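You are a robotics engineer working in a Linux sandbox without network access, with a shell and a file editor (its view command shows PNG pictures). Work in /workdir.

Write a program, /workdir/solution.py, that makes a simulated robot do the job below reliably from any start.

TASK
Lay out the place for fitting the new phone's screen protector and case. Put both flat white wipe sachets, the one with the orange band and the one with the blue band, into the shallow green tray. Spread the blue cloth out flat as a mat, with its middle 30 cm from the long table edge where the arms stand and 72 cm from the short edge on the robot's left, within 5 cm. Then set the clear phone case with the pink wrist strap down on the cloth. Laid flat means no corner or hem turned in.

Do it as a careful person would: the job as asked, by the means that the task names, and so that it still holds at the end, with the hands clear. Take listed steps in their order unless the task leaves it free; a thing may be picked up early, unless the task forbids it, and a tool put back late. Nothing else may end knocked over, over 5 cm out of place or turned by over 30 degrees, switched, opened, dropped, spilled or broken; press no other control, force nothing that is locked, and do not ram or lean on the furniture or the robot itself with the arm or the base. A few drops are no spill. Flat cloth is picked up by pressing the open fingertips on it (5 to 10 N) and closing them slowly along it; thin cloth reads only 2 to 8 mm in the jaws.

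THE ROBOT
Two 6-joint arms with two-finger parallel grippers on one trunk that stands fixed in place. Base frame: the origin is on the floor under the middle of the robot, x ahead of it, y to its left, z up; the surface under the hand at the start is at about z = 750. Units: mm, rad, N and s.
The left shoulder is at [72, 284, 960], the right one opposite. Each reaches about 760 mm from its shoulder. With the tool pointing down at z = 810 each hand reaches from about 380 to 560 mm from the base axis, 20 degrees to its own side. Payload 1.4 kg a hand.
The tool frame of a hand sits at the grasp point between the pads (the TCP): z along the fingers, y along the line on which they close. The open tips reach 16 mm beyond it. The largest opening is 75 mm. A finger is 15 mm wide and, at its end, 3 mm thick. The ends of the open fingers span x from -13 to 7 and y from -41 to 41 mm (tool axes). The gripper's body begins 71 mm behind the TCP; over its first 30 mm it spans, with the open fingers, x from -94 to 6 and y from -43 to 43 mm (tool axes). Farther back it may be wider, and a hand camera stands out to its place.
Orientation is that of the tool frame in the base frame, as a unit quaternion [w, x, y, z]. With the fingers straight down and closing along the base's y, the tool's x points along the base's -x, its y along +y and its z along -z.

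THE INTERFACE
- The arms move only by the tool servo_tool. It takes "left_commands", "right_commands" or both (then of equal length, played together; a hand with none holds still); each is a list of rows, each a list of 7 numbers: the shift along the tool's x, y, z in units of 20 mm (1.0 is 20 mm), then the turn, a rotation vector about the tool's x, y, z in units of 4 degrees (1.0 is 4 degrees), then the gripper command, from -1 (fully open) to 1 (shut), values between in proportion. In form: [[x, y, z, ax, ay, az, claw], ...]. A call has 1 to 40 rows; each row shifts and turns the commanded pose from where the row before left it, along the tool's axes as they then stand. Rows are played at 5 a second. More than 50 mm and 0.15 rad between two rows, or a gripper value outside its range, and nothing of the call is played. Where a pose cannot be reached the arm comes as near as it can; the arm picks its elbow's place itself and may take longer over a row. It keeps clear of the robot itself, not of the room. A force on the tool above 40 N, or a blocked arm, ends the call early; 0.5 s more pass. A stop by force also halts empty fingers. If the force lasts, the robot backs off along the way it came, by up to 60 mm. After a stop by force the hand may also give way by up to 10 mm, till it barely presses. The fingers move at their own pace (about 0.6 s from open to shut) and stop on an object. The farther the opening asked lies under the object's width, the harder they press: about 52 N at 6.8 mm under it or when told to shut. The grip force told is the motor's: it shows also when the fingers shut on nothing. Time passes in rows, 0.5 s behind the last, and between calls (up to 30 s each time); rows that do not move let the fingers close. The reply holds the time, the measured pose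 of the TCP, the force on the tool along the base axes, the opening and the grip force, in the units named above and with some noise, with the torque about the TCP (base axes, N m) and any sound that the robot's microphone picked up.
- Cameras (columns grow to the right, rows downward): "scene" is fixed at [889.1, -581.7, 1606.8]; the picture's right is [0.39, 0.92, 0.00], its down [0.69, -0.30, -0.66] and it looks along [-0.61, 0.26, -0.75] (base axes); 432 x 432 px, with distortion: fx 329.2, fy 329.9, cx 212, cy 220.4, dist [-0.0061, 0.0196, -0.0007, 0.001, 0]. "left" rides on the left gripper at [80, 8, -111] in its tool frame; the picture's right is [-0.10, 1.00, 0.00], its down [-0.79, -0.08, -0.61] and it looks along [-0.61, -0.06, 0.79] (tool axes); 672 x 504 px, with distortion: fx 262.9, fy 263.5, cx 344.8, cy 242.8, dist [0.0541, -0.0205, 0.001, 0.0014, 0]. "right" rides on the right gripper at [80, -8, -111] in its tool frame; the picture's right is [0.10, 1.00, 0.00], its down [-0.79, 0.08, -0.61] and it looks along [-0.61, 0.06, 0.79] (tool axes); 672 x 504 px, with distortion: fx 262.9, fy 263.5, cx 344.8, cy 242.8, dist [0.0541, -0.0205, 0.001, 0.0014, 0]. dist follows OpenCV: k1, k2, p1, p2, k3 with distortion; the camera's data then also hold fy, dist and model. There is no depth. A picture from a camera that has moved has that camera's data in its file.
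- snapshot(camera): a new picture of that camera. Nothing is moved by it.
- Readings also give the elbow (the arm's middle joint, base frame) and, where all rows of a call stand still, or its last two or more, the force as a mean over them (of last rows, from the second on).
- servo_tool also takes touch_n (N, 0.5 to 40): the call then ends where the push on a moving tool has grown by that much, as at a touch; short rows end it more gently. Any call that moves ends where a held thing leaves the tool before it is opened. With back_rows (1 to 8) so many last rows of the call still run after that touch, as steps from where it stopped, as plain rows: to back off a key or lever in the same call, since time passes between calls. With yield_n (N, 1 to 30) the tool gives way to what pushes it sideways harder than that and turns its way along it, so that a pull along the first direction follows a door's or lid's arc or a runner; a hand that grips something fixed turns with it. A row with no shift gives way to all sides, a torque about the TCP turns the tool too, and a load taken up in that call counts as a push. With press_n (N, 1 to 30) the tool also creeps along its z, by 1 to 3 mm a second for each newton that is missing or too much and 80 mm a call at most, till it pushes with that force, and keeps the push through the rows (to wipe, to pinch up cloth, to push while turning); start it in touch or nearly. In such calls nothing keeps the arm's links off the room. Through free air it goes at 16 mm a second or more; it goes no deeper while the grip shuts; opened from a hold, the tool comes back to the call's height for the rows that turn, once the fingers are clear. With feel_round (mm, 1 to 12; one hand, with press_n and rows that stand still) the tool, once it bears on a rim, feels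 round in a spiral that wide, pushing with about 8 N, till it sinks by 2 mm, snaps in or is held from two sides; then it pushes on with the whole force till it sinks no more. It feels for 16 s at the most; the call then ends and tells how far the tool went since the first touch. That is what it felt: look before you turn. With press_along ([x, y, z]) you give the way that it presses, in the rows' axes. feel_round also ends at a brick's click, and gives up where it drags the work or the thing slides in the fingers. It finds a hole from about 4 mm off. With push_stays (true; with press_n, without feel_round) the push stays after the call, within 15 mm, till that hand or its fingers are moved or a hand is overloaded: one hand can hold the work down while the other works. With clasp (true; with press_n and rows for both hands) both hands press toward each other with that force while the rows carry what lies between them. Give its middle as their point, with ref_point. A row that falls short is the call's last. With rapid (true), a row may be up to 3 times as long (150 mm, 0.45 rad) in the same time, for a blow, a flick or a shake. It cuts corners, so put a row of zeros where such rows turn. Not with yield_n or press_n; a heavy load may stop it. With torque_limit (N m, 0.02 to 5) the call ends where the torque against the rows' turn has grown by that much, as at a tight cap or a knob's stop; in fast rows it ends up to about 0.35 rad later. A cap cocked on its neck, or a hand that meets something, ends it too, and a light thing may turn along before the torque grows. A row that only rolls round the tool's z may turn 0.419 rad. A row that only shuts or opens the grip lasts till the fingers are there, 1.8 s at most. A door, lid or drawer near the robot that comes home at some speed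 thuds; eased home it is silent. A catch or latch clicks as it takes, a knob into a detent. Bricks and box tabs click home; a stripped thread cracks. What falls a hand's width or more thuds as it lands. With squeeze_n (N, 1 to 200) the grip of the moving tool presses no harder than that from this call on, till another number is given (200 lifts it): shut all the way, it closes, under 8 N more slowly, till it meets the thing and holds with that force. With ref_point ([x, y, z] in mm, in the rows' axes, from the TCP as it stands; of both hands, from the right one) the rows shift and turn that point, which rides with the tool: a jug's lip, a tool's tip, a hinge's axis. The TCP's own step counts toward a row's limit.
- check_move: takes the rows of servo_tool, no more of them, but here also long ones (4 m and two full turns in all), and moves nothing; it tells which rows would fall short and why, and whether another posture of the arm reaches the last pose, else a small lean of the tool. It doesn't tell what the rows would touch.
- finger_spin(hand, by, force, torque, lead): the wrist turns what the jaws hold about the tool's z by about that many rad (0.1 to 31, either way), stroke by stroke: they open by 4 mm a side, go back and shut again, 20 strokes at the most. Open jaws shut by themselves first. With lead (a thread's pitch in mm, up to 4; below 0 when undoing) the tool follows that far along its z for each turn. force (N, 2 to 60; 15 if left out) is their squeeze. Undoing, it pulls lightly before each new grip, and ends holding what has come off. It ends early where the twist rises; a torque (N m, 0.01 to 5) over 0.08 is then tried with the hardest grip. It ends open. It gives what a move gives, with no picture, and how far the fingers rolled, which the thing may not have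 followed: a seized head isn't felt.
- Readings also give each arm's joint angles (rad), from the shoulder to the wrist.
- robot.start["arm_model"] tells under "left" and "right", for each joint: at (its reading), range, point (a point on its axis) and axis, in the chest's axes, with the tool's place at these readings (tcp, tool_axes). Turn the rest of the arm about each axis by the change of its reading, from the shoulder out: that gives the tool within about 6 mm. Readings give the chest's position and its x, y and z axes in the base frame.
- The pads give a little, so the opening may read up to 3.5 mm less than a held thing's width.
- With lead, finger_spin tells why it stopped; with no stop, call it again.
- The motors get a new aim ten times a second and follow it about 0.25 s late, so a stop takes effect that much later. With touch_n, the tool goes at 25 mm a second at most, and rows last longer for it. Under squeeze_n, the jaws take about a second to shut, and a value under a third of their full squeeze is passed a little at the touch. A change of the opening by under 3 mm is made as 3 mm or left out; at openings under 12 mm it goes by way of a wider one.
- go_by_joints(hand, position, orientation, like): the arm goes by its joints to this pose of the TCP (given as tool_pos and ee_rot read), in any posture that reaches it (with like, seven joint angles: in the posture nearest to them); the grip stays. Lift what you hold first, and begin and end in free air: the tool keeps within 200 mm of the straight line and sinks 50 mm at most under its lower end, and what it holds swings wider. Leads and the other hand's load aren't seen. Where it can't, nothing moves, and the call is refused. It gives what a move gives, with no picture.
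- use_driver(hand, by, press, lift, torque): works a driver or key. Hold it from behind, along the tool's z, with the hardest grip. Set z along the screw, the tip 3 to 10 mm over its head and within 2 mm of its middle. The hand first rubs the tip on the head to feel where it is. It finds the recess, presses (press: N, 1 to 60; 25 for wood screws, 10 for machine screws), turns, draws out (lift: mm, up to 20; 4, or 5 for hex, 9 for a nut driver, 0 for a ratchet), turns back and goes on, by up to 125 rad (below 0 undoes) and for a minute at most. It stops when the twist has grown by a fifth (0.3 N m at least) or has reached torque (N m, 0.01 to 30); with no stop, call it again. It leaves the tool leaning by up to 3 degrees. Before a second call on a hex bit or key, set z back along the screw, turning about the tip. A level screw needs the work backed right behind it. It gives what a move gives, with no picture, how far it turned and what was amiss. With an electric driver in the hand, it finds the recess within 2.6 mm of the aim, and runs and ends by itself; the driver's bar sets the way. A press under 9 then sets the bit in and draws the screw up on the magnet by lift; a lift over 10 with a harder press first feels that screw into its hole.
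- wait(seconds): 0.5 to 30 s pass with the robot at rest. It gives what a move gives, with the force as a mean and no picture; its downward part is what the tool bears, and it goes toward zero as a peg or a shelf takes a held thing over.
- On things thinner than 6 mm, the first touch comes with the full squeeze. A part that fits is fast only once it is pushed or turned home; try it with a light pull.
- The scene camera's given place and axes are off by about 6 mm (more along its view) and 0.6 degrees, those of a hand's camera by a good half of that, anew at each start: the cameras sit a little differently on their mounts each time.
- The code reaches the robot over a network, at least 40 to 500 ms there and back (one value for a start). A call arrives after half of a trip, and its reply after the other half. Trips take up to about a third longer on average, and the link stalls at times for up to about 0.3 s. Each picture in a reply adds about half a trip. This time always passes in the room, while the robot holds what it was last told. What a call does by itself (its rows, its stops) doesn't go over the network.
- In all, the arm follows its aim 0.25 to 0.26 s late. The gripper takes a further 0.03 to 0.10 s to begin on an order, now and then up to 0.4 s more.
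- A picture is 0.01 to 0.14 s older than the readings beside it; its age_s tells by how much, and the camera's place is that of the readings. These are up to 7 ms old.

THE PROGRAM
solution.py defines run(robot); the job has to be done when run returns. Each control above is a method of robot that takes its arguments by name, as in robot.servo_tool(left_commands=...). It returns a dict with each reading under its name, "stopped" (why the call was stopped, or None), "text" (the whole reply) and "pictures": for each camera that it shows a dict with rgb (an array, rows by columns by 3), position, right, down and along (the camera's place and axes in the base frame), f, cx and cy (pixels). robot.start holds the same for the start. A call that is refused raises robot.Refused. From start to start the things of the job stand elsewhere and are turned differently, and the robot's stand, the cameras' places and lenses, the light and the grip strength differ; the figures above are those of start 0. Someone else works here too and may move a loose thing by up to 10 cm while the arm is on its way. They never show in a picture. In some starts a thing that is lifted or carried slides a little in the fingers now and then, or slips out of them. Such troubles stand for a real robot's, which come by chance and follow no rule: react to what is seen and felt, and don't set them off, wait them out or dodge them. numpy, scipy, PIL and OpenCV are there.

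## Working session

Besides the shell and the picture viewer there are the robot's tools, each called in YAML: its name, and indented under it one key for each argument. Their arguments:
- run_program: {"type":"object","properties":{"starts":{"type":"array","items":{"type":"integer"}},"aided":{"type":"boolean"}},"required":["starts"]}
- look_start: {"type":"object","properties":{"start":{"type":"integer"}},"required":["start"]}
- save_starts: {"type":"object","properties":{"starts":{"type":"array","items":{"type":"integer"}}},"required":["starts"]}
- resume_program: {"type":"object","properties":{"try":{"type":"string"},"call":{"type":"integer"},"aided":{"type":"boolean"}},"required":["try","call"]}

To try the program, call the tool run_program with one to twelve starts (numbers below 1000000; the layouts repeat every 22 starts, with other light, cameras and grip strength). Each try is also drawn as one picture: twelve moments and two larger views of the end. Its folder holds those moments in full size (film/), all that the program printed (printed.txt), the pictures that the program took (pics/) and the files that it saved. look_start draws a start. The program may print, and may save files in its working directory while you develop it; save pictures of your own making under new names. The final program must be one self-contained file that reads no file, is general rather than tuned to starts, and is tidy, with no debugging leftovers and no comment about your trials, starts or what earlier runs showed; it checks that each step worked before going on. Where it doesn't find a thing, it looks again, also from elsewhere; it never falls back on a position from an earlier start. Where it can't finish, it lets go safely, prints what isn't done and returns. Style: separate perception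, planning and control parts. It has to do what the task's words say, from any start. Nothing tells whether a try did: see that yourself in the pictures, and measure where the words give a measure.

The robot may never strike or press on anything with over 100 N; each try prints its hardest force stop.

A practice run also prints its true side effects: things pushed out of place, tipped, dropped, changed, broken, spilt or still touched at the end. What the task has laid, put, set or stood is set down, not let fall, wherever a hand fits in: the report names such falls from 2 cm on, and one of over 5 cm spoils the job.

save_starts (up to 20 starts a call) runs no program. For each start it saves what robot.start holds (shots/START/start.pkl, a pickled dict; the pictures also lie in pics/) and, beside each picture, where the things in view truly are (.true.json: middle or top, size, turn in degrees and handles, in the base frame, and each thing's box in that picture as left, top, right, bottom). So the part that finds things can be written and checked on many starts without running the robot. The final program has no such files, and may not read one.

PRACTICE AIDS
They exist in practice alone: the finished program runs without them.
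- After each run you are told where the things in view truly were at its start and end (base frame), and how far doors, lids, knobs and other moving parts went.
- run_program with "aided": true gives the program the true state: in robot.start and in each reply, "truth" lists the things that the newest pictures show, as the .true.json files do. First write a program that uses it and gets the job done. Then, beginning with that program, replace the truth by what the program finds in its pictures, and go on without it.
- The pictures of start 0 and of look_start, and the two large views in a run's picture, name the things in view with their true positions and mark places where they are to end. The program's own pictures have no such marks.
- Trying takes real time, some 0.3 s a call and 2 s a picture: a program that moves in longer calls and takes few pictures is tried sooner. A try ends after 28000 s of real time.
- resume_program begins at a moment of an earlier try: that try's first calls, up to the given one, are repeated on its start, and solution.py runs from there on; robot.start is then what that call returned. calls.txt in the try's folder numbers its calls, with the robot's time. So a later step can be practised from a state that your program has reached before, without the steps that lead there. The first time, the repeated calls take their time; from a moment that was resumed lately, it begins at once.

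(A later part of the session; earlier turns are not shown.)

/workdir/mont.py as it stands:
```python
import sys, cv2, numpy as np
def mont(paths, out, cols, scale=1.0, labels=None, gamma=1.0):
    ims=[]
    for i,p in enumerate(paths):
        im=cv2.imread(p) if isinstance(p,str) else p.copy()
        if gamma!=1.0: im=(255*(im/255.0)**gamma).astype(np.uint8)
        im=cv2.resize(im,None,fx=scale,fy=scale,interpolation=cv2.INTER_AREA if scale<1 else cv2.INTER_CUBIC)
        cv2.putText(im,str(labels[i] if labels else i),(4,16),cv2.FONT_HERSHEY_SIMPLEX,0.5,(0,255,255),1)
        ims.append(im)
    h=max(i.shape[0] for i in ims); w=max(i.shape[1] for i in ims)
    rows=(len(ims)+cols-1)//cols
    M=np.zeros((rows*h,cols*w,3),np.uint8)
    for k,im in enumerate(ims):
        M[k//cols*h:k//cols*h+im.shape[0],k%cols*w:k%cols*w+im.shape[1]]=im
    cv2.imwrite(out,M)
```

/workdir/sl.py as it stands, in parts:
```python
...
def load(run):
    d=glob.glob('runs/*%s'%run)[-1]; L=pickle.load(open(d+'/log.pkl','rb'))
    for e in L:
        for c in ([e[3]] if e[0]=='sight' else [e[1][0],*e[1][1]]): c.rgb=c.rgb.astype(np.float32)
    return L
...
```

```bash
cd /workdir && cat src/c_fit.py src/d_plan.py
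```

```text
def outline(half, low, high, count=16, margin=0.1):
    """Points round a rectangle: x, y, outward normal, and the height of the silhouette
    where that side faces the camera and where it does not."""
    corners = half * np.array([[1, -1], [1, 1], [-1, 1], [-1, -1]])
    rows = []
    for a, b in zip(corners, np.roll(corners, -1, 0)):
        along = (b - a) / distance(a, b)
        rows += [[*(a + (b - a) * t), along[1], -along[0], low, high] for t in np.linspace(margin, 1 - margin, count)]
    return np.array(rows)


def tray_outline():
    """The tray's long walls are cut down between the corners."""
    points = outline(TRAY_HALF, 0, 11.4, 24, 0.03)
    from_middle = np.abs(points[:, 1])
    points[from_middle < 28, 5] = 3.0
    return points[(from_middle < 28) | (from_middle > 70)]


def root_light(rgb):
    return np.sqrt(rgb.max(-1))


def root_green(rgb):
    return np.sqrt(rgb[..., 1]) - np.sqrt(rgb[..., 0])


def root_blue(rgb):
    return np.sqrt(rgb[..., 2]) - np.sqrt(rgb[..., 0])


def root_pink(rgb):
    return np.sqrt(rgb[..., 0]) - np.sqrt(rgb[..., 1])


@dataclass(eq=False)
class Kind:
    """How one of the job's things is searched for and then measured."""
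    name: str
    half: np.ndarray
    scan: Callable          # searches a top view ...
    cell: float             # ... with cells of this size,
    height: float           # drawn for this height over the table
    least: float            # the least score that counts
    outline: np.ndarray
    contrast: Callable      # the picture channel in which the outline stands out
    slack: float            # how far the real outline may be from the model
    trust: float = None     # how well the thing shows the camera's tilt, if it does
    band: Callable = None   # the colour of a sachet's band


WET, DRY = (Kind(f"sachet with the {name} band", SACHET_HALF, functools.partial(scan_sachet, colour=colour),
                 3.0, 2.6, 0.1, outline(SACHET_HALF, 0.5, 2.6), root_light, 0.7, 0.2 * DEG, colour)
            for name, colour in (("blue", blueness), ("orange", orangeness)))
TRAY = Kind("tray", TRAY_HALF, scan_tray, 4.0, 8.0, 0.25, tray_outline(), root_green, 1.0, 0.3 * DEG)
CLOTH = Kind("cloth", CLOTH_HALF, scan_cloth, 5.0, 1.0, 0.2,
             outline(CLOTH_HALF, 1, 1, 20, 0.04), root_blue, 4.0)
CASE = Kind("case", CASE_HALF, scan_case, 3.0, 11.0, 0.12,
            outline(CASE_HALF, 12, 12, 18, 0.15), root_pink, 1.5, 2.0 * DEG)
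KINDS = (WET, DRY, TRAY, CLOTH, CASE)

# A measured pose, the camera's error that goes with it and its covariance, and
# the shares of the outline that are in view and that were found.
Sighting = namedtuple("Sighting", "pose error covariance in_view found")


def place_outline(kind, pose, camera):
    """The outline's points and outward normals in the base frame."""
    points = to_world(pose, kind.outline[:, :2])
    normals = to_world(np.array([0, 0, pose[2]]), kind.outline[:, 2:4])
    facing = ((camera.position[:2] - points) * normals).sum(1) > 0
    heights = np.where(facing, kind.outline[:, 4], kind.outline[:, 5])
    return np.c_[points, TABLE_Z + heights], np.c_[normals, np.zeros(len(normals))]


def find_edges(image, camera, points, normals, reach, line):
    """The strongest edge (or thin line) within reach of each outline point, searched across the outline.

    Returns its pixels, the direction across, the pixels per mm there and whether it is clear.
    """
    pixels = camera.project(points)
    along = camera.project(points + np.cross([0, 0, 1], normals)) - pixels
    across = along[:, ::-1] * [-1, 1] / (np.linalg.norm(along, axis=1, keepdims=True) + 1e-9)
    scale = ((camera.project(points + normals) - pixels) * across).sum(1)
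    across, scale = across * np.sign(scale)[:, None], np.abs(scale)
    offsets = np.maximum(scale * reach, 1.5)[:, None] * np.linspace(-1, 1, 61)

    def sample(shift):
        at = pixels[:, None] + (offsets + shift)[..., None] * across[:, None]
        return map_coordinates(image, [at[..., 1], at[..., 0]], order=1, mode="nearest")
    flank = np.maximum(3 * scale, 2)[:, None]
    response = sample(0) - (sample(flank) + sample(-flank)) / 2 if line else sample(-0.75) - sample(0.75)
    peak, strength = response.argmax(1), response.max(1)
    beside_peak = np.abs(offsets - offsets[np.arange(len(peak)), peak][:, None]) < 2
    weights = np.clip(response - 0.7 * strength[:, None], 0, None) * beside_peak + 1e-9
    edges = pixels + across * ((offsets * weights).sum(1) / weights.sum(1))[:, None]
    return edges, across, scale, (strength > 0.2) & (peak > 0) & (peak < 60)


def fit_outline(camera, kind, pose, error, spread, reaches):
    """Fit a thing's outline to the picture, together with the camera's error of tilt and height."""
    image = cv2.GaussianBlur(kind.contrast(camera.rgb), (0, 0), 0.8)
    state = prior = np.r_[pose, error]
    weights = 0.5 / np.r_[50, 50, 1, spread]
    for reach in np.array(reaches) + kind.slack:
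        guess = camera.corrected(state[3:])
        points, normals = place_outline(kind, state[:3], guess)
        edges, across, scale, clear = find_edges(image, guess, points, normals, reach, kind is CASE)
        in_view = guess.sees(points)
        used = clear & in_view
        if used.sum() < 12:
            return None
        tolerance = np.maximum(kind.slack * scale[used], 0.8)

        def misfit(trial):
            moved = camera.corrected(trial[3:])
            off = ((moved.project(place_outline(kind, trial[:3], moved)[0]) - edges) * across).sum(1)
            return np.r_[off[used] / tolerance, weights * (trial - prior)]
        best = least_squares(misfit, state, loss="cauchy", f_scale=max(0.5, reach / 4 / max(kind.slack, 1)),
                             x_scale=[1, 1, 0.02, 0.01, 0.01, 1], max_nfev=15)
        state = best.x
    covariance = 0.25 * np.linalg.pinv(best.jac.T @ best.jac)[3:, 3:]
    found = (np.abs(best.fun[:used.sum()]) < 1).sum() / len(points)
    return Sighting(state[:3], state[3:], covariance, in_view.mean(), found)


def has_band(camera, kind, pose):
    """Whether the sachet at this pose bears the band of its kind."""
    view = TopView(camera, to_world(pose, [0, 17.5]), (24, 6), 1.5, kind.height, pose[2])
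    return view.seen.mean() > 0.3 and np.percentile(kind.band(view.rgb)[view.seen], 70) > 0.12


def measure(camera, kind, guess, error, spread, reach=130.0):
    """The best sighting of a thing within reach of where it is expected, or None."""
    def starts():
        yield guess
        if reach:
            view = TopView(camera.corrected(error), guess, reach + kind.half[1], kind.cell, kind.height)
            for _, pose in kind.scan(view):
                if kind.band is None:
                    pose[2] = guess[2] + wrap(pose[2] - guess[2], np.pi / 2 if kind is CLOTH else np.pi)
                yield pose

    def plausible(seen):
        return (seen is not None and seen.found >= max(0.22, 0.72 * seen.in_view)
                and (not kind.trust or (np.abs(seen.error - error) < 4 * np.array(spread)).all())
                and (kind.band is None or has_band(camera.corrected(seen.error), kind, seen.pose)))
    best = None
    for pose in starts():
        for reaches in ((10, 6, 3, 2, 1), (26, 18, 12, 7, 4, 2, 1)):
            seen = fit_outline(camera, kind, pose, error, np.array(spread) / (1 if kind.trust else 2), reaches)
            if plausible(seen) and (best is None or seen.found > best.found):
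                best = seen
            if best and best.found > 0.85 * best.in_view:
                return best
    return best


# ------------------------------------------------------------------ planning

HAND_POINTS = np.array([[x, side * y, z] for side in (-1, 0, 1) for x, y, z in (
    (-3, 41, 16), (6, 52, -40), (6, 58, -71), (-45, 50, -71), (-94, 45, -71), (70, 22, -90), (104, 22, -115))])
CLOTH_OPENING, CASE_OPENING = 40.0, 26.0
EYE = np.array([80.0, 0.0, -111.0])     # a hand's camera in the tool frame


class Chain:
    """Kinematics of one arm, from the model that the robot gives at the start."""

    def __init__(self, start, side):
        model, chest = start["arm_model"][side], np.array(start["chest position"], float)
        self.moving = np.ptp(model["range"], axis=1) > 0
        self.rest, self.limits, self.points, self.axes = (
            np.array(model[key], float)[self.moving] for key in ("at", "range", "point", "axis"))
        self.points += chest
        self.axes /= np.linalg.norm(self.axes, axis=1, keepdims=True)
        self.tcp, self.tool_axes = model["tcp"] + chest, np.array(model["tool_axes"]).T
        self.base = self.points[0, :2]
        self.obstacles = [PLATE, np.array([[*(self.base - 50), PLATE[1, 2]], [*(self.base + 50), 1020]])]

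    def forward(self, joints):
        """The TCP, the tool's rotation and the Jacobian."""
        rotation, shift, axes, points = np.eye(3), np.zeros(3), [], []
        for axis, point, angle in zip(self.axes, self.points, joints - self.rest):
            axes.append(rotation @ axis)
            points.append(rotation @ point + shift)
            step = turn(axis * angle)
            shift = shift + rotation @ (point - step @ point)
            rotation = rotation @ step
        tcp = rotation @ self.tcp + shift
        return tcp, rotation @ self.tool_axes, np.r_[np.cross(axes, tcp - points).T, np.array(axes).T]

    def solve(self, tool):
        """The joints that come nearest to a tool pose, and by how many mm they miss it."""
        rotation = tool_rotation(tool)
        tcp = tool[:3] - rotation @ TIP
        _, swing, _, roll, _, _ = self.to_polar(tool)
        rest_swing = bearing(self.points[3, :2] - self.base)
        rest_roll = wrap(bearing(-self.tool_axes[:, 0]) - rest_swing)
        joints = self.rest.copy()
        joints[0] += np.sign(self.axes[0, 2]) * (swing - rest_swing)
        joints[-1] += np.sign(self.axes[-1, 2]) * (roll - rest_roll)
        for _ in range(30):
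            joints = np.clip(joints, *self.limits.T)
            now, now_rotation, jacobian = self.forward(joints)
            miss = np.r_[tcp - now, 200 * turn_vector(rotation @ now_rotation.T)]
            if np.linalg.norm(miss) < 0.5:
                break
            jacobian[3:] *= 200
            step = jacobian.T @ np.linalg.solve(jacobian @ jacobian.T + 50 * np.eye(6), miss)
            joints = joints + step * min(1, 0.4 / np.abs(step).max())
        return joints, np.linalg.norm(miss)

    def to_polar(self, tool):
        swing = bearing(tool[:2] - self.base)
        return np.array([distance(tool, self.base), swing, tool[2], wrap(tool[3] - swing), *tool[4:]])

    def from_polar(self, polar):
        radius, swing, z, roll, forwards, left = polar
        return np.array([*(self.base + radius * heading(swing)), z, swing + roll, forwards, left])

    def route(self, start, end, step=30.0):
        """Tool poses from start to end that swing round the arm's base, at most step mm apart."""
        a, b = self.to_polar(start), self.to_polar(end)
        fine = np.array([self.from_polar(a + (b - a) * t) for t in np.linspace(0, 1, 11)])
        change = np.diff(fine, axis=0) * 10
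        count = max(np.linalg.norm(change[:, :3], axis=1).max() / step,
                    np.linalg.norm(change[:, 3:], axis=1).max() / (step / 270))
        return [self.from_polar(a + (b - a) * t) for t in np.linspace(0, 1, int(count) + 2)[1:]]

    def clearance(self, tool):
        """How far the hand stays from the robot's plate and the arm's foot."""
        points = tool[:3] + (HAND_POINTS - TIP) @ tool_rotation(tool).T
        beyond = np.array([np.maximum(box[0] - points, points - box[1]) for box in self.obstacles])
        return (np.linalg.norm(np.maximum(beyond, 0), axis=-1) + np.minimum(beyond.max(-1), 0)).min()

    def strain(self, tool):
        """The cost of working at a tool pose and a little above it; infinite if that cannot be done."""
        return self._strain(tuple(tool))

    @functools.lru_cache(maxsize=20000)
    def _strain(self, pose):
        tool = np.array(pose)
        radius, _, _, roll, forwards, left = polar = self.to_polar(tool)
        if abs(roll) > 1.95 or radius > 740 or (clearance := self.clearance(tool)) < 0:
            return np.inf
        joints, miss = self.solve(self.from_polar(polar + [8, 0, 35, 0, 0, 0]))
        spare = np.minimum(joints - self.limits[:, 0], self.limits[:, 1] - joints).min()
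        if miss > 1 or spare < 0.06:
            return np.inf
        return ((roll / 1.5) ** 2 + (forwards / 0.35) ** 2 + (left / 0.3) ** 2
                + max(0, 20 - clearance) / 5 + 6 * max(0, 0.5 - spare) ** 2)


def hidden_share(tool, points):
    """How many of these points on the table the plate hides from the camera of a hand at this pose."""
    eye = tool[:3] + tool_rotation(tool) @ (EYE - TIP)
    return crosses_box(eye, np.c_[points, np.full(len(points), TABLE_Z)], PLATE).mean()


def fingertips(tool, opening):
    """Corners of the two fingertips on the table."""
    return to_world(tool[[0, 1, 3]], list(itertools.product((-8, 8), (-opening / 2 - 3, opening / 2 + 3))))


def room(points, things, corner):
    """The least distance of points from the things and from the table's edges."""
    on_table = to_local(corner, points) * [1, -1]
    return min([on_table.min() - 10] + [gap(pose, kind.half, points).min() for kind, pose in things])


def cheapest(options):
    """Options, given as (cost, option), from the cheapest on, without the impossible ones."""
    return [option for cost, option in sorted(options, key=lambda pair: pair[0]) if np.isfinite(cost)]


def follow(tool, old, new):
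    """A tool pose that keeps its place on a thing whose pose changes from old to new."""
    return np.array([*to_world(new, to_local(old, tool[:2])), tool[2], tool[3] + new[2] - old[2], *tool[4:]])


def grip_width(tool, sachet):
    return 2 * SACHET_HALF[int(abs(wrap(tool[3] - sachet[2], np.pi)) < np.pi / 4)]


def slot_options(chain, tray, others):
    """Where a hand can set a sachet into the tray, beside the other sachets, as (cost, tool pose)."""
    for along, quarter, lean in itertools.product((-38, 38), range(4), np.array([-12, 0, 12, 22, 30]) * DEG):
        tool = np.array([*to_world(tray, [0, along]), TABLE_Z + 4, tray[2] + quarter * np.pi / 2, lean, 0])
        overlap = sum(max(0, 68 - distance(tool, other)) / 3 for other in others)
        cost = chain.strain(tool) + 2.5 * (quarter % 2) + overlap
        if np.isfinite(cost):
            yield cost, tool


def tipping_cost(pick, place):
    """A sachet tips with the hand, so the hand should lean alike at both ends."""
    change = abs(place[4] - pick[4])
    return (change / (10 * DEG)) ** 2 if change < 26 * DEG else np.inf


def sachet_options(chain, sachet, tray, other_sachets, things, corner):
    """Ways to take a sachet by two opposite edges and set it into the tray, as (cost, [pick, place])."""
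    rim, slots = to_world(sachet, WET.outline[:, :2]), list(slot_options(chain, tray, other_sachets))
    for lean, quarter in itertools.product(np.array([-24, -12, 0, 12, 22, 30]) * DEG, range(4)):
        pick = np.array([*sachet[:2], TABLE_Z, sachet[2] + quarter * np.pi / 2, lean, 0])
        cramped = np.clip(10 - room(fingertips(pick, OPEN), things, corner), 0, 30) / 2
        cost = chain.strain(pick) + 0.5 * (quarter % 2) + cramped + 10 * hidden_share(at_height(pick, 25), rim)
        yield from ((cost + more + tipping_cost(pick, place), [pick, place]) for more, place in slots)


def cloth_options(chain, cloth, goal, things, corner):
    """Ways to slide the cloth to a goal under two fingertips, as (cost, [start, waypoint, end])."""
    spots = sorted(itertools.product((0, -30, 30, -52, 52), repeat=2), key=lambda spot: np.hypot(*spot))
    for yaw, lean in itertools.product(np.arange(-90, 91, 30) * DEG, np.array([0, -15, 15, 28]) * DEG):
        for spot in spots:
            start = np.array([*to_world(cloth, spot), TABLE_Z, yaw, lean, 0])
            end = np.array([*(start[:2] + goal - cloth[:2]), *start[2:]])
            tips = fingertips(start, CLOTH_OPENING)
            if gap(cloth, CLOTH_HALF, tips).max() > 0 or room(tips, things, corner) < 3:
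                continue
            cost = np.hypot(*spot) / 12 + chain.strain(start)
            if np.isfinite(cost) and np.isfinite(chain.strain(end)):
                middle = (chain.to_polar(start) + chain.to_polar(end)) / 2
                for bulge in (0, 50, 100):
                    waypoint = chain.from_polar(middle + [bulge, 0, 0, 0, 0, 0])
                    path = chain.route(start, waypoint) + chain.route(waypoint, end)
                    tight = max(0, 20 - min(map(chain.clearance, path))) / 4
                    yield cost + chain.strain(end) / 2 + bulge / 50 + tight, [start, waypoint, end]
                break


def wall_grip(case, wall, way, forwards, inwards=0.0):
    """The tool pose that pinches a long wall of the case, a little towards the strap.

    Far from the arm, the fingers lean into the case; the lower one then comes down on the table.
    """
    point = to_world(case, [wall * (CASE_HALF[0] - 4 * np.sin(inwards)), 22])
    height = CASE_OPENING / 2 * np.sin(inwards)
    return np.array([*point, TABLE_Z + height, case[2] + way * np.pi / 2, forwards, wall * way * inwards])


def strap_cost(chain, case, goal):
    """The strap drags behind the case, and must not come to lie under it."""
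    if distance(case, goal) < 60:
        return (wrap(goal[2] - case[2]) / 0.3) ** 2
    ends = [chain.to_polar(np.array([*pose[:2], 0, 0, 0, 0])) for pose in (case, goal)]
    behind = chain.from_polar(0.45 * ends[0] + 0.55 * ends[1])
    off_line = abs(wrap(bearing(behind[:2] - goal[:2]) - goal[2] - np.pi / 2))
    return (off_line / 0.7) ** 2 if off_line < 1.7 else np.inf


def case_options(chain, case, goals, leans=(0, -15, 15, 28), inward_leans=(0, 10, 18, 24, 30, 35, 40)):
    """Ways to carry the case to one of the goals, given as (cost, pose), as (cost, [pick, place])."""
    goals = [(cost + strap_cost(chain, case, goal), goal) for cost, goal in goals]
    for hold in itertools.product((1, -1), (1, -1), np.array(leans) * DEG):
        picks = [wall_grip(case, *hold, inwards * DEG) for inwards in inward_leans]
        for pick in cheapest((chain.strain(pick), pick) for pick in picks)[:3]:
            for cost, goal in goals:
                if np.isfinite(cost):
                    place = wall_grip(goal, *hold)
                    yield cost + chain.strain(pick) + chain.strain(place), [pick, place]


def turned_every_way(point, step):
    return [np.array([*point, yaw * DEG]) for yaw in range(-180, 180, step)]


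def staging_places(chains, clear_spot, goals, things, corner):
    """Poses near a clear spot where the case can wait for an arm that reaches the goals, as (cost, pose)."""
    for offset in itertools.product((-60, 0, 60, 120), (-60, 0, 60)):
        for pose in turned_every_way(clear_spot + offset, 20):
            footprint = to_world(pose, list(itertools.product((-43, 0, 43), (-87, -44, 0, 44, 87, 125))))
            if (free := room(footprint, things, corner)) > 8:
                onward = min((cost for chain in chains for cost, _ in case_options(chain, pose, goals, (0,), (0,))),
                             default=np.inf)
                yield onward + np.hypot(*offset) / 40 + max(0, 40 - free) / 10, pose
```

```bash
cd /workdir && cat src/e_control.py src/f_job.py; cat dev.py; cat solution.py
```

```text
# ------------------------------------------------------------------- control

class Setback(Exception):
    """A step did not work out; the job looks again and retries it."""


class Misreading:
    """The tilt and height by which a hand is off its readings, learnt as offsets of the joints."""

    DRIFT = np.array([0.7 * DEG, 0.7 * DEG, 2.5])

    def __init__(self, chain):
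        self.chain = chain
        self.offsets = np.zeros(9)
        self.covariance = np.diag(np.r_[np.array([0.5, 0.7, 0.7, 2.5, 2.5, 2.5]) * DEG, 0, 0, 3] ** 2)

    def _effect(self, joints):
        return np.c_[self.chain.forward(joints)[2][[3, 4, 2]], np.eye(3)]

    def at(self, joints):
        return self._effect(joints) @ self.offsets

    def spread(self, joints):
        effect = self._effect(joints)
        return np.sqrt(np.diag(effect @ self.covariance @ effect.T) + 4 * self.DRIFT ** 2)

    def learn(self, joints, error, covariance):
        self.covariance[6:, 6:] += np.diag(self.DRIFT ** 2)
        effect = self._effect(joints)
        gain = self.covariance @ effect.T @ np.linalg.inv(effect @ self.covariance @ effect.T + covariance)
        self.offsets += gain @ (error - effect @ self.offsets)
        self.covariance -= gain @ effect @ self.covariance


class Arm:
    """Moves one hand to tool poses. Each move starts from the readings, as the soft joints trail their aim."""

    def __init__(self, robot, side):
        self.robot, self.side = robot, side
        self.chain = Chain(robot.start, side)
        self.misreading = Misreading(self.chain)
        self._read(robot.start)
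        self.opening = min(self.width, OPEN)

    def _read(self, reply):
        w, x, y, z = reply[f"{self.side}_ee_rot"]
        self.tcp = np.array(reply[f"{self.side}_tool_pos"], float)
        self.rotation = Rotation.from_quat([x, y, z, w]).as_matrix()
        self.joints = np.array(reply[f"{self.side}_joint angles"], float)[self.chain.moving]
        self.width = reply[f"{self.side}_width"]
        self.stopped = reply["stopped"]

    @property
    def tool(self):
        """The best estimate of the hand's true pose."""
        error = self.misreading.at(self.joints)
        rotation = turn([error[0], error[1], 0]) @ self.rotation
        yaw, left, backwards = Rotation.from_matrix(rotation @ DOWN).as_euler("ZXY")
        return np.array([*(self.tcp + [0, 0, error[2]] + rotation @ TIP), yaw, -backwards, left])

    @property
    def height(self):
        return self.tool[2] - TABLE_Z

    def _rows(self, tools, opening):
        rows, tcp, rotation = [], self.tcp, self.rotation
        for tool in tools:
            error, aim = self.misreading.at(self.chain.solve(tool)[0]), tool_rotation(tool)
            next_tcp = tool[:3] - aim @ TIP - [0, 0, error[2]]
            next_rotation = turn([error[0], error[1], 0]).T @ aim
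            rows.append([*(rotation.T @ (next_tcp - tcp) / 20),
                         *(turn_vector(rotation.T @ next_rotation) / (4 * DEG)), 1 - 2 * opening / OPEN])
            tcp, rotation = next_tcp, next_rotation
        return np.array(rows).tolist()

    def _play(self, rows, **options):
        for first in range(0, len(rows), 40):
            self._read(self.robot.servo_tool(**{f"{self.side}_commands": rows[first:first + 40]}, **options))
            if self.stopped:
                break

    def can_visit(self, tools, opening):
        """Whether the robot itself finds the routes through these tool poses in reach."""
        path = [self.tool]
        for tool in tools:
            path += self.chain.route(path[-1], tool, 120.0)
        reply = self.robot.check_move(**{f"{self.side}_commands": self._rows(path[1:41], opening)})
        return "fall short" not in reply["text"]

    def move(self, tool, step=30.0, within=8.0):
        """Go to a tool pose through free air, and correct what the joints fall short by."""
        for _ in range(4):
            self._play(self._rows(self.chain.route(self.tool, tool, step), self.opening))
            if self.stopped:
                raise Setback(f"the {self.side} hand was stopped: {self.stopped}")
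            miss = max(np.linalg.norm(self.tool[:3] - tool[:3]), 150 * np.abs(wrap(self.tool[3:] - tool[3:])).max())
            if miss < within:
                return
        if miss > within + 10:
            raise Setback(f"the {self.side} hand fell short of its aim")

    def lower(self, tool, step=8.0):
        """Go the last way down to a tool pose, where the hand may come to bear on something."""
        self._play(self._rows(self.chain.route(self.tool, tool, step), self.opening))

    def rise(self, height, step=20.0):
        """Go straight up to at least this height over the table."""
        for _ in range(4):
            missing = height - self.height
            if missing < 4:
                return
            self.shift([0, 0, missing], step)

    def shift(self, vector, step, **options):
        """Move the aim along a straight line."""
        count = int(np.linalg.norm(vector) / step) + 1
        row = [*(self.rotation.T @ vector / count / 20), 0, 0, 0, 1 - 2 * self.opening / OPEN]
        self._play(np.array([row] * count).tolist(), **options)

    def travel(self, tool, opening, within=8.0):
        """Take the empty hand to a tool pose, over everything on the table."""
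        if distance(self.tool, tool) > 40 or abs(wrap(self.tool[3] - tool[3])) > 0.3:
            self.rise(45)
        self.opening = opening
        self.move(tool, within=within)

    def downwards(self):
        return (self.rotation.T @ [0, 0, -1]).tolist()

    def press(self, force, rows=4):
        self._play([[0, 0, 0, 0, 0, 0, 1 - 2 * self.opening / OPEN]] * rows, press_n=force, press_along=self.downwards())

    def slide(self, tools, force):
        """Draw the fingertips over the table through these tool poses, pressing down all the way."""
        for tool in tools:
            for _ in range(3):
                now = self.tool
                if distance(now, tool) < 5:
                    break
                path = self.chain.route(now, np.array([*tool[:2], now[2], *tool[3:]]), 9.0)
                self._play(self._rows(path, self.opening), press_n=force, press_along=self.downwards())
                if self.stopped:
                    raise Setback(f"the {self.side} hand was stopped: {self.stopped}")
                if tool is not tools[-1]:
                    break

    def set_fingers(self, openings, **options):
        self.opening = openings[-1]
        self._play([[0, 0, 0, 0, 0, 0, float(1 - 2 * opening / OPEN)] for opening in openings], **options)

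    def camera(self):
        picture = self.robot.snapshot(camera=self.side)["pictures"][self.side]
        return Camera(picture, (self.tcp, self.rotation, self.width))

    def sight(self, camera, kind, guess, reach=130.0):
        """Measure a thing in a picture of this hand, and learn from it how the hand truly stands."""
        seen = measure(camera, kind, guess, self.misreading.at(self.joints), self.misreading.spread(self.joints), reach)
        if seen and kind.trust and seen.found > 0.45:
            self.misreading.learn(self.joints, seen.error, seen.covariance + np.diag(np.array([1, 1, 100]) * kind.trust) ** 2)
        return seen


# ----------------------------------------------------------------------- job

LOOK_HIGH, LOOK_LOW = 70.0, 22.0    # heights of the fingertips for the first and the last look at a thing
CARRY_HEIGHT = 28.0


class Job:
    def __init__(self, robot):
        self.robot = robot
        self.arms = [Arm(robot, side) for side in ("left", "right")]
        self.poses = {}                 # the last known pose of each thing, by name
        self.not_there = []             # (name, place) where a close look found nothing
        self.failed_grips = []
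        self.scene_shift = np.zeros(3)  # brings the scene camera into line with the hands
        self.corner = None

    # Looking

    def park(self, but=None):
        for arm in self.arms:
            rest = arm.chain.from_polar([210, np.sign(arm.chain.base[1]) * 0.15, TABLE_Z + 290, 0, 0.3, 0])
            if arm is not but and np.linalg.norm(arm.tool[:3] - rest[:3]) > 35:
                arm.travel(rest, arm.opening, within=30)

    def scene(self):
        return Camera(self.robot.snapshot(camera="scene")["pictures"]["scene"]).moved(np.eye(3), 0, self.scene_shift)

    def overview(self):
        self.park()
        return self.scene()

    def candidates(self, camera, kind):
        """Likely poses of a thing in a picture, the best first."""
        found = kind.scan(TopView(camera, (400, -30), (450, 680), kind.cell, kind.height))
        doubts = [sum(name == kind.name and distance(pose, place) < 45 for name, place in self.not_there)
                  for _, pose in found]
        scored = [(score * 0.6 ** doubt, pose) for (score, pose), doubt in zip(found, doubts)]
        return cheapest((-score, pose) for score, pose in scored if score > kind.least)

    def lookouts(self):
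        """Pictures of the table from both hands, taken from several places in turn."""
        for swing, radius, lean in ((-0.7, 340, 0), (0.3, 300, 0), (-0.3, 450, 0.35), (1.2, 300, 0)):
            for arm in self.arms:
                self.park(but=arm)
                side = np.sign(arm.chain.base[1])
                arm.travel(arm.chain.from_polar([radius, side * swing, TABLE_Z + 180, 0, lean, 0]), 0, within=30)
                yield arm, arm.camera()

    def find(self, kind, scene=None):
        """Search the table for a thing: in the scene picture and, failing that, with the hands' cameras."""
        for pose in self.candidates(scene or self.overview(), kind):
            self.poses[kind.name] = pose
            return pose
        for arm, camera in self.lookouts():
            for pose in self.candidates(camera.corrected(arm.misreading.at(arm.joints)), kind):
                if seen := arm.sight(camera, kind, pose, reach=0):
                    self.poses[kind.name] = seen.pose
                    return seen.pose
        self.not_there = [spot for spot in self.not_there if spot[0] != kind.name]
        raise Setback(f"the {kind.name} was not found")

    def pose_of(self, kind):
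        return self.poses[kind.name] if kind.name in self.poses else self.find(kind)

    def others(self, *kinds):
        return [(kind, self.poses[kind.name]) for kind in KINDS if kind.name in self.poses and kind not in kinds]

    def survey(self):
        """Find the things and the table's corner."""
        scene = self.overview()
        for _ in range(3):
            tray = self.find(TRAY, scene)
            views = self.view_edges(tray)
            scene = self.overview()
            if distance(self.find(TRAY, scene), tray) < 12:
                break
        if views:
            self.scene_shift[:2] += np.mean([pose[:2] for _, pose in views], axis=0) - tray[:2]
            scene = self.scene()
        for kind in KINDS:
            self.poses.update((kind.name, pose) for pose in self.candidates(scene, kind)[:1])
        on_table = np.array([self.pose_of(kind)[:2] for kind in (TRAY, CLOTH, CASE)])
        matched = [camera.matched(pose, self.pose_of(TRAY)) for camera, pose in views]
        self.corner = scan_table(scene, matched, on_table)

    def view_edges(self, tray):
        """Pictures of the table's edges that also show the tray, each with the tray's pose in it."""
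        arm = min(self.arms, key=lambda arm: distance(tray, arm.chain.base))
        radius, swing = arm.chain.to_polar(np.array([tray[0] - 20, tray[1] - 90, 0, 0, 0, 0]))[:2]
        views = []
        for yaw in np.array([20, 90]) * DEG:
            arm.travel(arm.chain.from_polar([np.clip(radius, 300, 400), swing, TABLE_Z + 170, yaw - swing, 0, 0]), 0, 30)
            camera = arm.camera()
            if seen := arm.sight(camera, TRAY, tray):
                views.append((camera.corrected(seen.error), seen.pose))
        return views

    # Reaching for a thing

    def feasible(self, arm, tools, opening):
        stops = [stop for tool in tools for stop in (at_height(tool, CARRY_HEIGHT), tool, at_height(tool, CARRY_HEIGHT))]
        return arm.can_visit(stops, opening)

    def choose(self, options, opening, arms=None):
        """The arm and the tool poses of the best option that the robot can carry out."""
        def doubt(arm, tool):
            tried = sum(distance(tool, old) < 40 and np.abs(wrap(tool[3:] - old[3:])).max() < 0.15
                        for old in self.failed_grips)
            at_hand = distance(tool, arm.tool) < 120 and abs(wrap(tool[3] - arm.tool[3])) < 0.6
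            return 2 * tried - at_hand
        ranked = cheapest((cost + doubt(arm, tools[0]), (arm, tools))
                          for arm in arms or self.arms for cost, tools in options(arm.chain) if np.isfinite(cost))
        blocked = []
        for arm, tools in ranked[:150]:
            if not any(tools[0] is grip for grip in blocked):
                self.park(but=arm)
                if self.feasible(arm, tools, opening):
                    return arm, tools
                if not self.feasible(arm, tools[:1], opening):
                    blocked.append(tools[0])
        raise Setback("no hand can reach it")

    def approach(self, kind, options, opening):
        """Bring a hand just over its grip on a thing, which is measured anew on the way down."""
        arm, height = None, LOOK_HIGH
        for _ in range(9):
            pose = self.pose_of(kind)
            if arm is None:
                planned = pose
                arm, tools = self.choose(lambda chain: options(chain, planned), opening)
                if distance(tools[0], arm.tool) > 40 or np.abs(wrap(tools[0][3:] - arm.tool[3:])).max() > 0.3:
                    height = LOOK_HIGH
            grip = follow(tools[0], planned, pose)
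            arm.travel(at_height(grip, height), opening, within=12 if height == LOOK_HIGH else 4)
            seen = arm.sight(arm.camera(), kind, pose)
            if seen is None:
                self.not_there.append((kind.name, self.poses.pop(kind.name)))
                self.failed_grips.append(grip)
                raise Setback(f"the {kind.name} is not where it was expected")
            self.poses[kind.name] = seen.pose
            grip = follow(tools[0], planned, seen.pose)
            shifted = distance(seen.pose, planned) > 12 or abs(wrap(seen.pose[2] - planned[2])) > 0.15
            if shifted or not self.feasible(arm, [grip, *tools[1:]], opening):
                arm = None
            elif height == LOOK_LOW and distance(grip, arm.tool) < 8 and abs(arm.height - height) < 10:
                return arm, [grip, *tools[1:]]
            height = LOOK_LOW
        raise Setback(f"the hand did not settle over the {kind.name}")

    # The sachets

    def in_tray(self, kind):
        return (kind.name in self.poses
                and gap(self.pose_of(TRAY), TRAY_HALF - [26, 24], self.poses[kind.name][:2]) < 0)

    def put_sachet(self, kind):
        def others():
            return [pose for other, pose in self.others(kind) if other.band]

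        def options(chain, pose):
            return sachet_options(chain, pose, self.pose_of(TRAY), others(), self.others(kind), self.corner)
        arm, (pick, place) = self.approach(kind, options, OPEN)
        width = grip_width(pick, self.poses.pop(kind.name))
        self.failed_grips.append(pick)
        arm.lower(at_height(pick, -4))
        arm.press(10)
        arm.set_fingers([*np.linspace(71, 43, 8), 0, 0, 0], squeeze_n=25)
        arm.rise(CARRY_HEIGHT, 5.0)
        if abs(arm.width - width) > 5:
            raise Setback(f"the {kind.name} was not gripped")
        for _ in range(4):
            tray = self.pose_of(TRAY)
            arm.move(at_height(place, CARRY_HEIGHT), 15.0)
            seen = arm.sight(arm.camera(), TRAY, tray)
            self.poses[TRAY.name] = seen.pose if seen else self.find(TRAY, self.scene())
            place = follow(place, tray, self.pose_of(TRAY))
            if seen and distance(place, arm.tool) < 20:
                break
            _, (place,) = self.choose(lambda chain: [(cost + tipping_cost(pick, tool), [tool]) for cost, tool
                                                     in slot_options(chain, self.pose_of(TRAY), others())], 0, [arm])
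        else:
            raise Setback("the tray was not seen under the hand")
        arm.move(at_height(place, CARRY_HEIGHT), 8.0, within=4)
        arm.lower(at_height(place, 4 + 20 * np.sin(abs(place[4] - pick[4]))), 6.0)
        arm.set_fingers([width + 12] * 4)
        arm.rise(50, 10.0)
        camera, error = arm.camera(), arm.misreading.at(arm.joints)
        seen = measure(camera, kind, np.array([*place[:2], place[3]]), error, (0.02, 0.02, 5))
        if seen:
            self.poses[kind.name] = seen.pose
        if not self.in_tray(kind):
            raise Setback(f"the {kind.name} is not in the tray")


"""logging wrapper for practice runs"""
import sys,pickle,traceback,numpy as np,sol
from sol import *
np.set_printoptions(precision=1,suppress=True,linewidth=200)
def ft(t): return '(%d %d h%.0f y%.0f p%.1f s%.1f)'%(t[0],t[1],t[2]-750,wrap(t[3])/DEG,t[4]/DEG,t[5]/DEG)
def fp(p): return '(%.0f %.0f %.0f)'%(p[0],p[1],wrap(p[2])/DEG)
TRUTH={}; LOG=[]; N=[0]
class Spy:
    def __init__(s,r): s.r=r; s.start=r.start; s.Refused=r.Refused; s.note(r.start)
    def note(s,r):
        J=r.get('truth') or []
        for t in (J['things'] if isinstance(J,dict) else J): TRUTH[t['name']]=t
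    def __getattr__(s,n):
        def f(**k):
            r=getattr(s.r,n)(**k); N[0]+=1; s.note(r); s.last=r
            if n=='check_move' and 'fall short' in r['text']: print('  check:',r['text'][:150].replace('\n',' '))
            return r
        return f
def wrapm(cls,name,after):
    f=getattr(cls,name)
    def g(self,*a,**k):
        r=f(self,*a,**k); after(self,r,*a,**k); return r
    setattr(cls,name,g)
def played(a,_,rows,**k):
    r=a.robot.last
    print('%3d %s %2dr %s w%.1f F%s %s %s'%(N[0],a.side[0],len(rows),ft(a.tool),a.width,np.array(r[a.side+'_ft_force']).round().astype(int),' '.join('%s=%s'%(x,y) for x,y in k.items() if x!='press_along'),a.stopped or ''),*[l for l in r['text'].split('\n') if 'sound' in l or 'heard' in l])
def sighted(a,s,cam,kind,guess,reach=130.):
    LOG.append(('sight',N[0],kind.name,cam,guess,a.misreading.at(a.joints),s))
    print('%3d  see %s'%(N[0],kind.name[-11:]),'NONE' if s is None else '%s e%s %.2f/%.2f'%(fp(s.pose),s.error*[57.3,57.3,1],s.found,s.in_view),'guess',fp(guess))
def install(robot):
    sys.stdout=open('out.txt','w',buffering=1)
    wrapm(Arm,'_play',played); wrapm(Arm,'sight',sighted)
    wrapm(Job,'choose',lambda j,r,*a,**k:print('    chose',r[0].side,*map(ft,r[1])))
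    wrapm(Job,'find',lambda j,r,kind,*a,**k:print('    find',kind.name,fp(r)))
    wrapm(Job,'survey',lambda j,r:print('    survey',{k[-11:]:fp(p) for k,p in j.poses.items()},'corner',fp(j.corner),'mat',mat_place(j.corner),'shift',j.scene_shift))
    st=sol.scan_table
    def scan(*a): r=st(*a); LOG.append(('table',a,r)); return r
    sol.scan_table=scan
    init=Setback.__init__
    Setback.__init__=lambda s,*a:(print('!!! SETBACK',N[0],*a),init(s,*a))[1]
    return Spy(robot)
def save():
    for e in LOG:
        for c in ([e[3]] if e[0]=='sight' else [e[1][0],*e[1][1]]): c.rgb=c.rgb.astype(np.uint8)
    pickle.dump(LOG,open('log.pkl','wb'))
import sys; sys.path.insert(0,'/workdir')
from dev import *
def run(robot):
    robot=install(robot); j=Job(robot); L,R=j.arms
    def rep(tag):
        j.scene(); t=TRUTH['microfibre cloth']; c=np.array(t['own_corners'])
        print('CLOTH',tag,t['centre'],'open',t['lies_open'],'top',t['top_z'],'sides',distance(c,np.roll(c,1,0)),'yaw %.0f'%(bearing(c[2]-c[1])/DEG)); return np.array(t['centre'][:2])
    try:
        j.park(); c=rep('start')
        for off,op,F,d,step in [((0,0),75,4,(60,-100),8),((0,0),75,4,(0,100),8),((0,0),40,4,(-60,-80),8),((-45,0),50,4,(80,0),8),((0,40),50,4,(-80,0),8),((0,0),75,8,(50,80),15),((-45,30),30,4,(0,-100),8)]:
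            t=np.array([*(c+off),750,0,0,0]); R.travel(at_height(t,20),op,4); R.lower(at_height(t,-2)); R.press(F,3)
            R.shift(np.array([*d,0.]),step,press_n=F,press_along=R.downwards()); R.rise(30,10); R.camera(); c2=rep(str((off,op,F,d))); print('    moved',c2-c); c=c2
    except Exception: traceback.print_exc(file=sys.stdout)
```

```bash
cd /workdir && python3 -c "
import json,glob
f=sorted(glob.glob('shots/18/pics/*scene*.true.json')+glob.glob('shots/18/*scene*.true.json'))[0]
J=json.load(open(f))
for t in (J['things'] if isinstance(J,dict) else J): print(json.dumps(t)[:700])
"; ls runs; cat sl.py show.py; ls runs/016_start18
```

```text
{"name": "dry wipe sachet", "centre": [272.0, 274.0, 751.0], "size": [55.0, 50.0, 3.0], "yaw": 67.0, "tilt": 0, "foot_top_z": [750.0, 753.0], "box": [339, 279, 365, 298]}
{"name": "fitting tray", "centre": [407.0, 162.0, 756.0], "size": [97.0, 185.0, 12.0], "yaw": -173.0, "tilt": 0, "foot_top_z": [750.0, 761.0], "box": [239, 237, 317, 305]}
{"name": "wet wipe sachet", "centre": [298.0, 102.0, 751.0], "size": [55.0, 50.0, 3.0], "yaw": 64.0, "tilt": 0, "foot_top_z": [750.0, 753.0], "box": [296, 233, 318, 250]}
{"name": "microfibre cloth", "centre": [354.0, -102.0, 751.0], "corners": [[431.0, -171.0, 751.0], [419.0, -24.0, 751.0], [272.0, -31.0, 751.0], [284.0, -179.0, 751.0]], "top_z": 752.0, "own_corners": [[272.0, -31.0, 751.0], [284.0, -179.0, 751.0], [431.0, -171.0, 751.0], [419.0, -24.0, 751.0]], "lies_open": 1.0, "box": [217, 176, 292, 222]}
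{"name": "clear middle patch", "top": [500.0, -270.0, 750.0], "size": [200.0, 260.0], "yaw": -90.0}
{"name": "clear phone case", "centre": [572.0, 334.0, 758.0], "size": [85.0, 173.0, 11.0], "yaw": -133.0, "tilt": 2, "foot_top_z": [750.0, 766.0], "box": [192, 318, 283, 376]}
{"name": "screen protector", "centre": [536.0, 354.0, 751.0], "size": [72.0, 160.0, 0.0], "yaw": -170.0, "tilt": 0, "foot_top_z": [750.0, 752.0], "box": [224, 317, 255, 335]}
{"name": "backing film", "centre": [540.0, 355.0, 751.0], "size": [79.0, 160.0, 0.0], "yaw": -170.0, "tilt": 0, "foot_top_z": [750.0, 751.0], "box": [221, 318, 255, 336]}
{"name": "paper sleeve", "centre": [534.0, 369.0, 752.0], "corners": [[586.0, 299.0, 751.0], [561.0, 450.0, 752.0], [481.0, 437.0, 752.0], [507.0, 285.0, 751.0]], "top_z": 755.0, "box": [225, 321, 300, 393]}
{"name": "wrist strap", "centre": [643.0, 203.0, 754.0], "corners": [[680.0, 192.0, 753.0], [655.0, 247.0, 756.0], [600.0, 197.0, 753.0], [646.0, 169.0, 753.0]], "top_z": 756.0, "box": [165, 296, 204, 326]}
{"name": "trapezium card", "centre": [336.0, -491.0, 750.0], "size": [62.0, 58.0, 1.0], "yaw": -85.0, "tilt": 0, "foot_top_z": [750.0, 751.0], "box": [205, 119, 222, 132]}
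{"name": "card holder", "centre": [462.0, -457.0, 752.0], "size": [132.0, 63.0, 3.0], "yaw": -92.0, "tilt": 1, "foot_top_z": [750.0, 754.0], "box": [161, 125, 190, 150]}
{"name": "triangle card", "centre": [420.0, -481.0, 751.0], "size": [54.0, 57.0, 1.0], "yaw": -54.0, "tilt": 1, "foot_top_z": [750.0, 752.0], "box": [176, 125, 197, 138]}
{"name": "strap collar", "centre": [647.0, 258.0, 756.0], "moves": "turns", "axis": [0.93, 0.38, -0.03], "pivot": [641.0, 271.0, 756.0], "now": -0.8, "shut_open": [-95.0, 95.0], "box": [184, 323, 197, 334]}
{"name": "circle card", "centre": [400.0, -503.0, 750.0], "size": [52.0, 46.0, 1.0], "yaw": -90.0, "tilt": 0, "foot_top_z": [750.0, 751.0], "box": [181, 122, 197, 129]}
{"name": "star card", "centre": [360.0, -513.0, 751.0], "size": [86.0, 49.0, 1.0], "yaw": -90.0, "tilt": 1, "foot_top_z": [750.0, 752.0], "box": [190, 116, 213, 131]}
003_start1
004_start1
005_start9
006_start19
007_start18
007_start19
008_start18
009_start17
009_start3
010_start1
015_start18
015_start9
016_start18
# sl.py RUN_START calls cols scale : show logged sightings
import sys,pickle,glob
from ev3 import *
def load(run):
    d=glob.glob('runs/*%s'%run)[-1]; L=pickle.load(open(d+'/log.pkl','rb'))
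    for e in L:
        for c in ([e[3]] if e[0]=='sight' else [e[1][0],*e[1][1]]): c.rgb=c.rgb.astype(np.float32)
    return L
K={k.name:k for k in KINDS}
if __name__=='__main__':
    L=load(sys.argv[1]); want=list(map(int,sys.argv[2].split(',')))
    S=[e for e in L if e[0]=='sight' and e[1] in want]
    mont([draw(e[3],[(K[e[2]],e[6])])[:400] for e in S],'m.png',int(sys.argv[3]) if len(sys.argv)>3 else 2,float(sys.argv[4]) if len(sys.argv)>4 else 1,[e[1] for e in S])
import sys,glob,os
from mont import *
# show.py RUN pattern first last cols scale
d=sorted(glob.glob('runs/*'))[-1] if sys.argv[1]=='.' else glob.glob('runs/%03d_*'%int(sys.argv[1]))[0]
f=sorted(glob.glob(d+'/pics/*.png')); f=[x for x in f if not os.path.basename(x).startswith('000')]
if len(sys.argv)>2 and sys.argv[2]!='all':
    sel=sys.argv[2]
    if sel in('left','right','scene'): f=[x for x in f if sel in os.path.basename(x)]
    elif sel=='hand': f=[x for x in f if 'scene' not in os.path.basename(x)]
    elif ':' in sel: a,b=sel.split(':'); f=[x for x in f if int(a)<=int(os.path.basename(x)[:3])<=int(b)]
    else: f=[x for x in f if str(int(os.path.basename(x)[:3])) in sel.split(',')]
cols=int(sys.argv[3]) if len(sys.argv)>3 else 3; sc=float(sys.argv[4]) if len(sys.argv)>4 else .7
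mont(f,'m.png',cols,sc,[os.path.basename(x)[:-4] for x in f],gamma=.75); print(d,len(f))
calls.txt
film
film.png
out.txt
pics
printed.txt
solution.py
```

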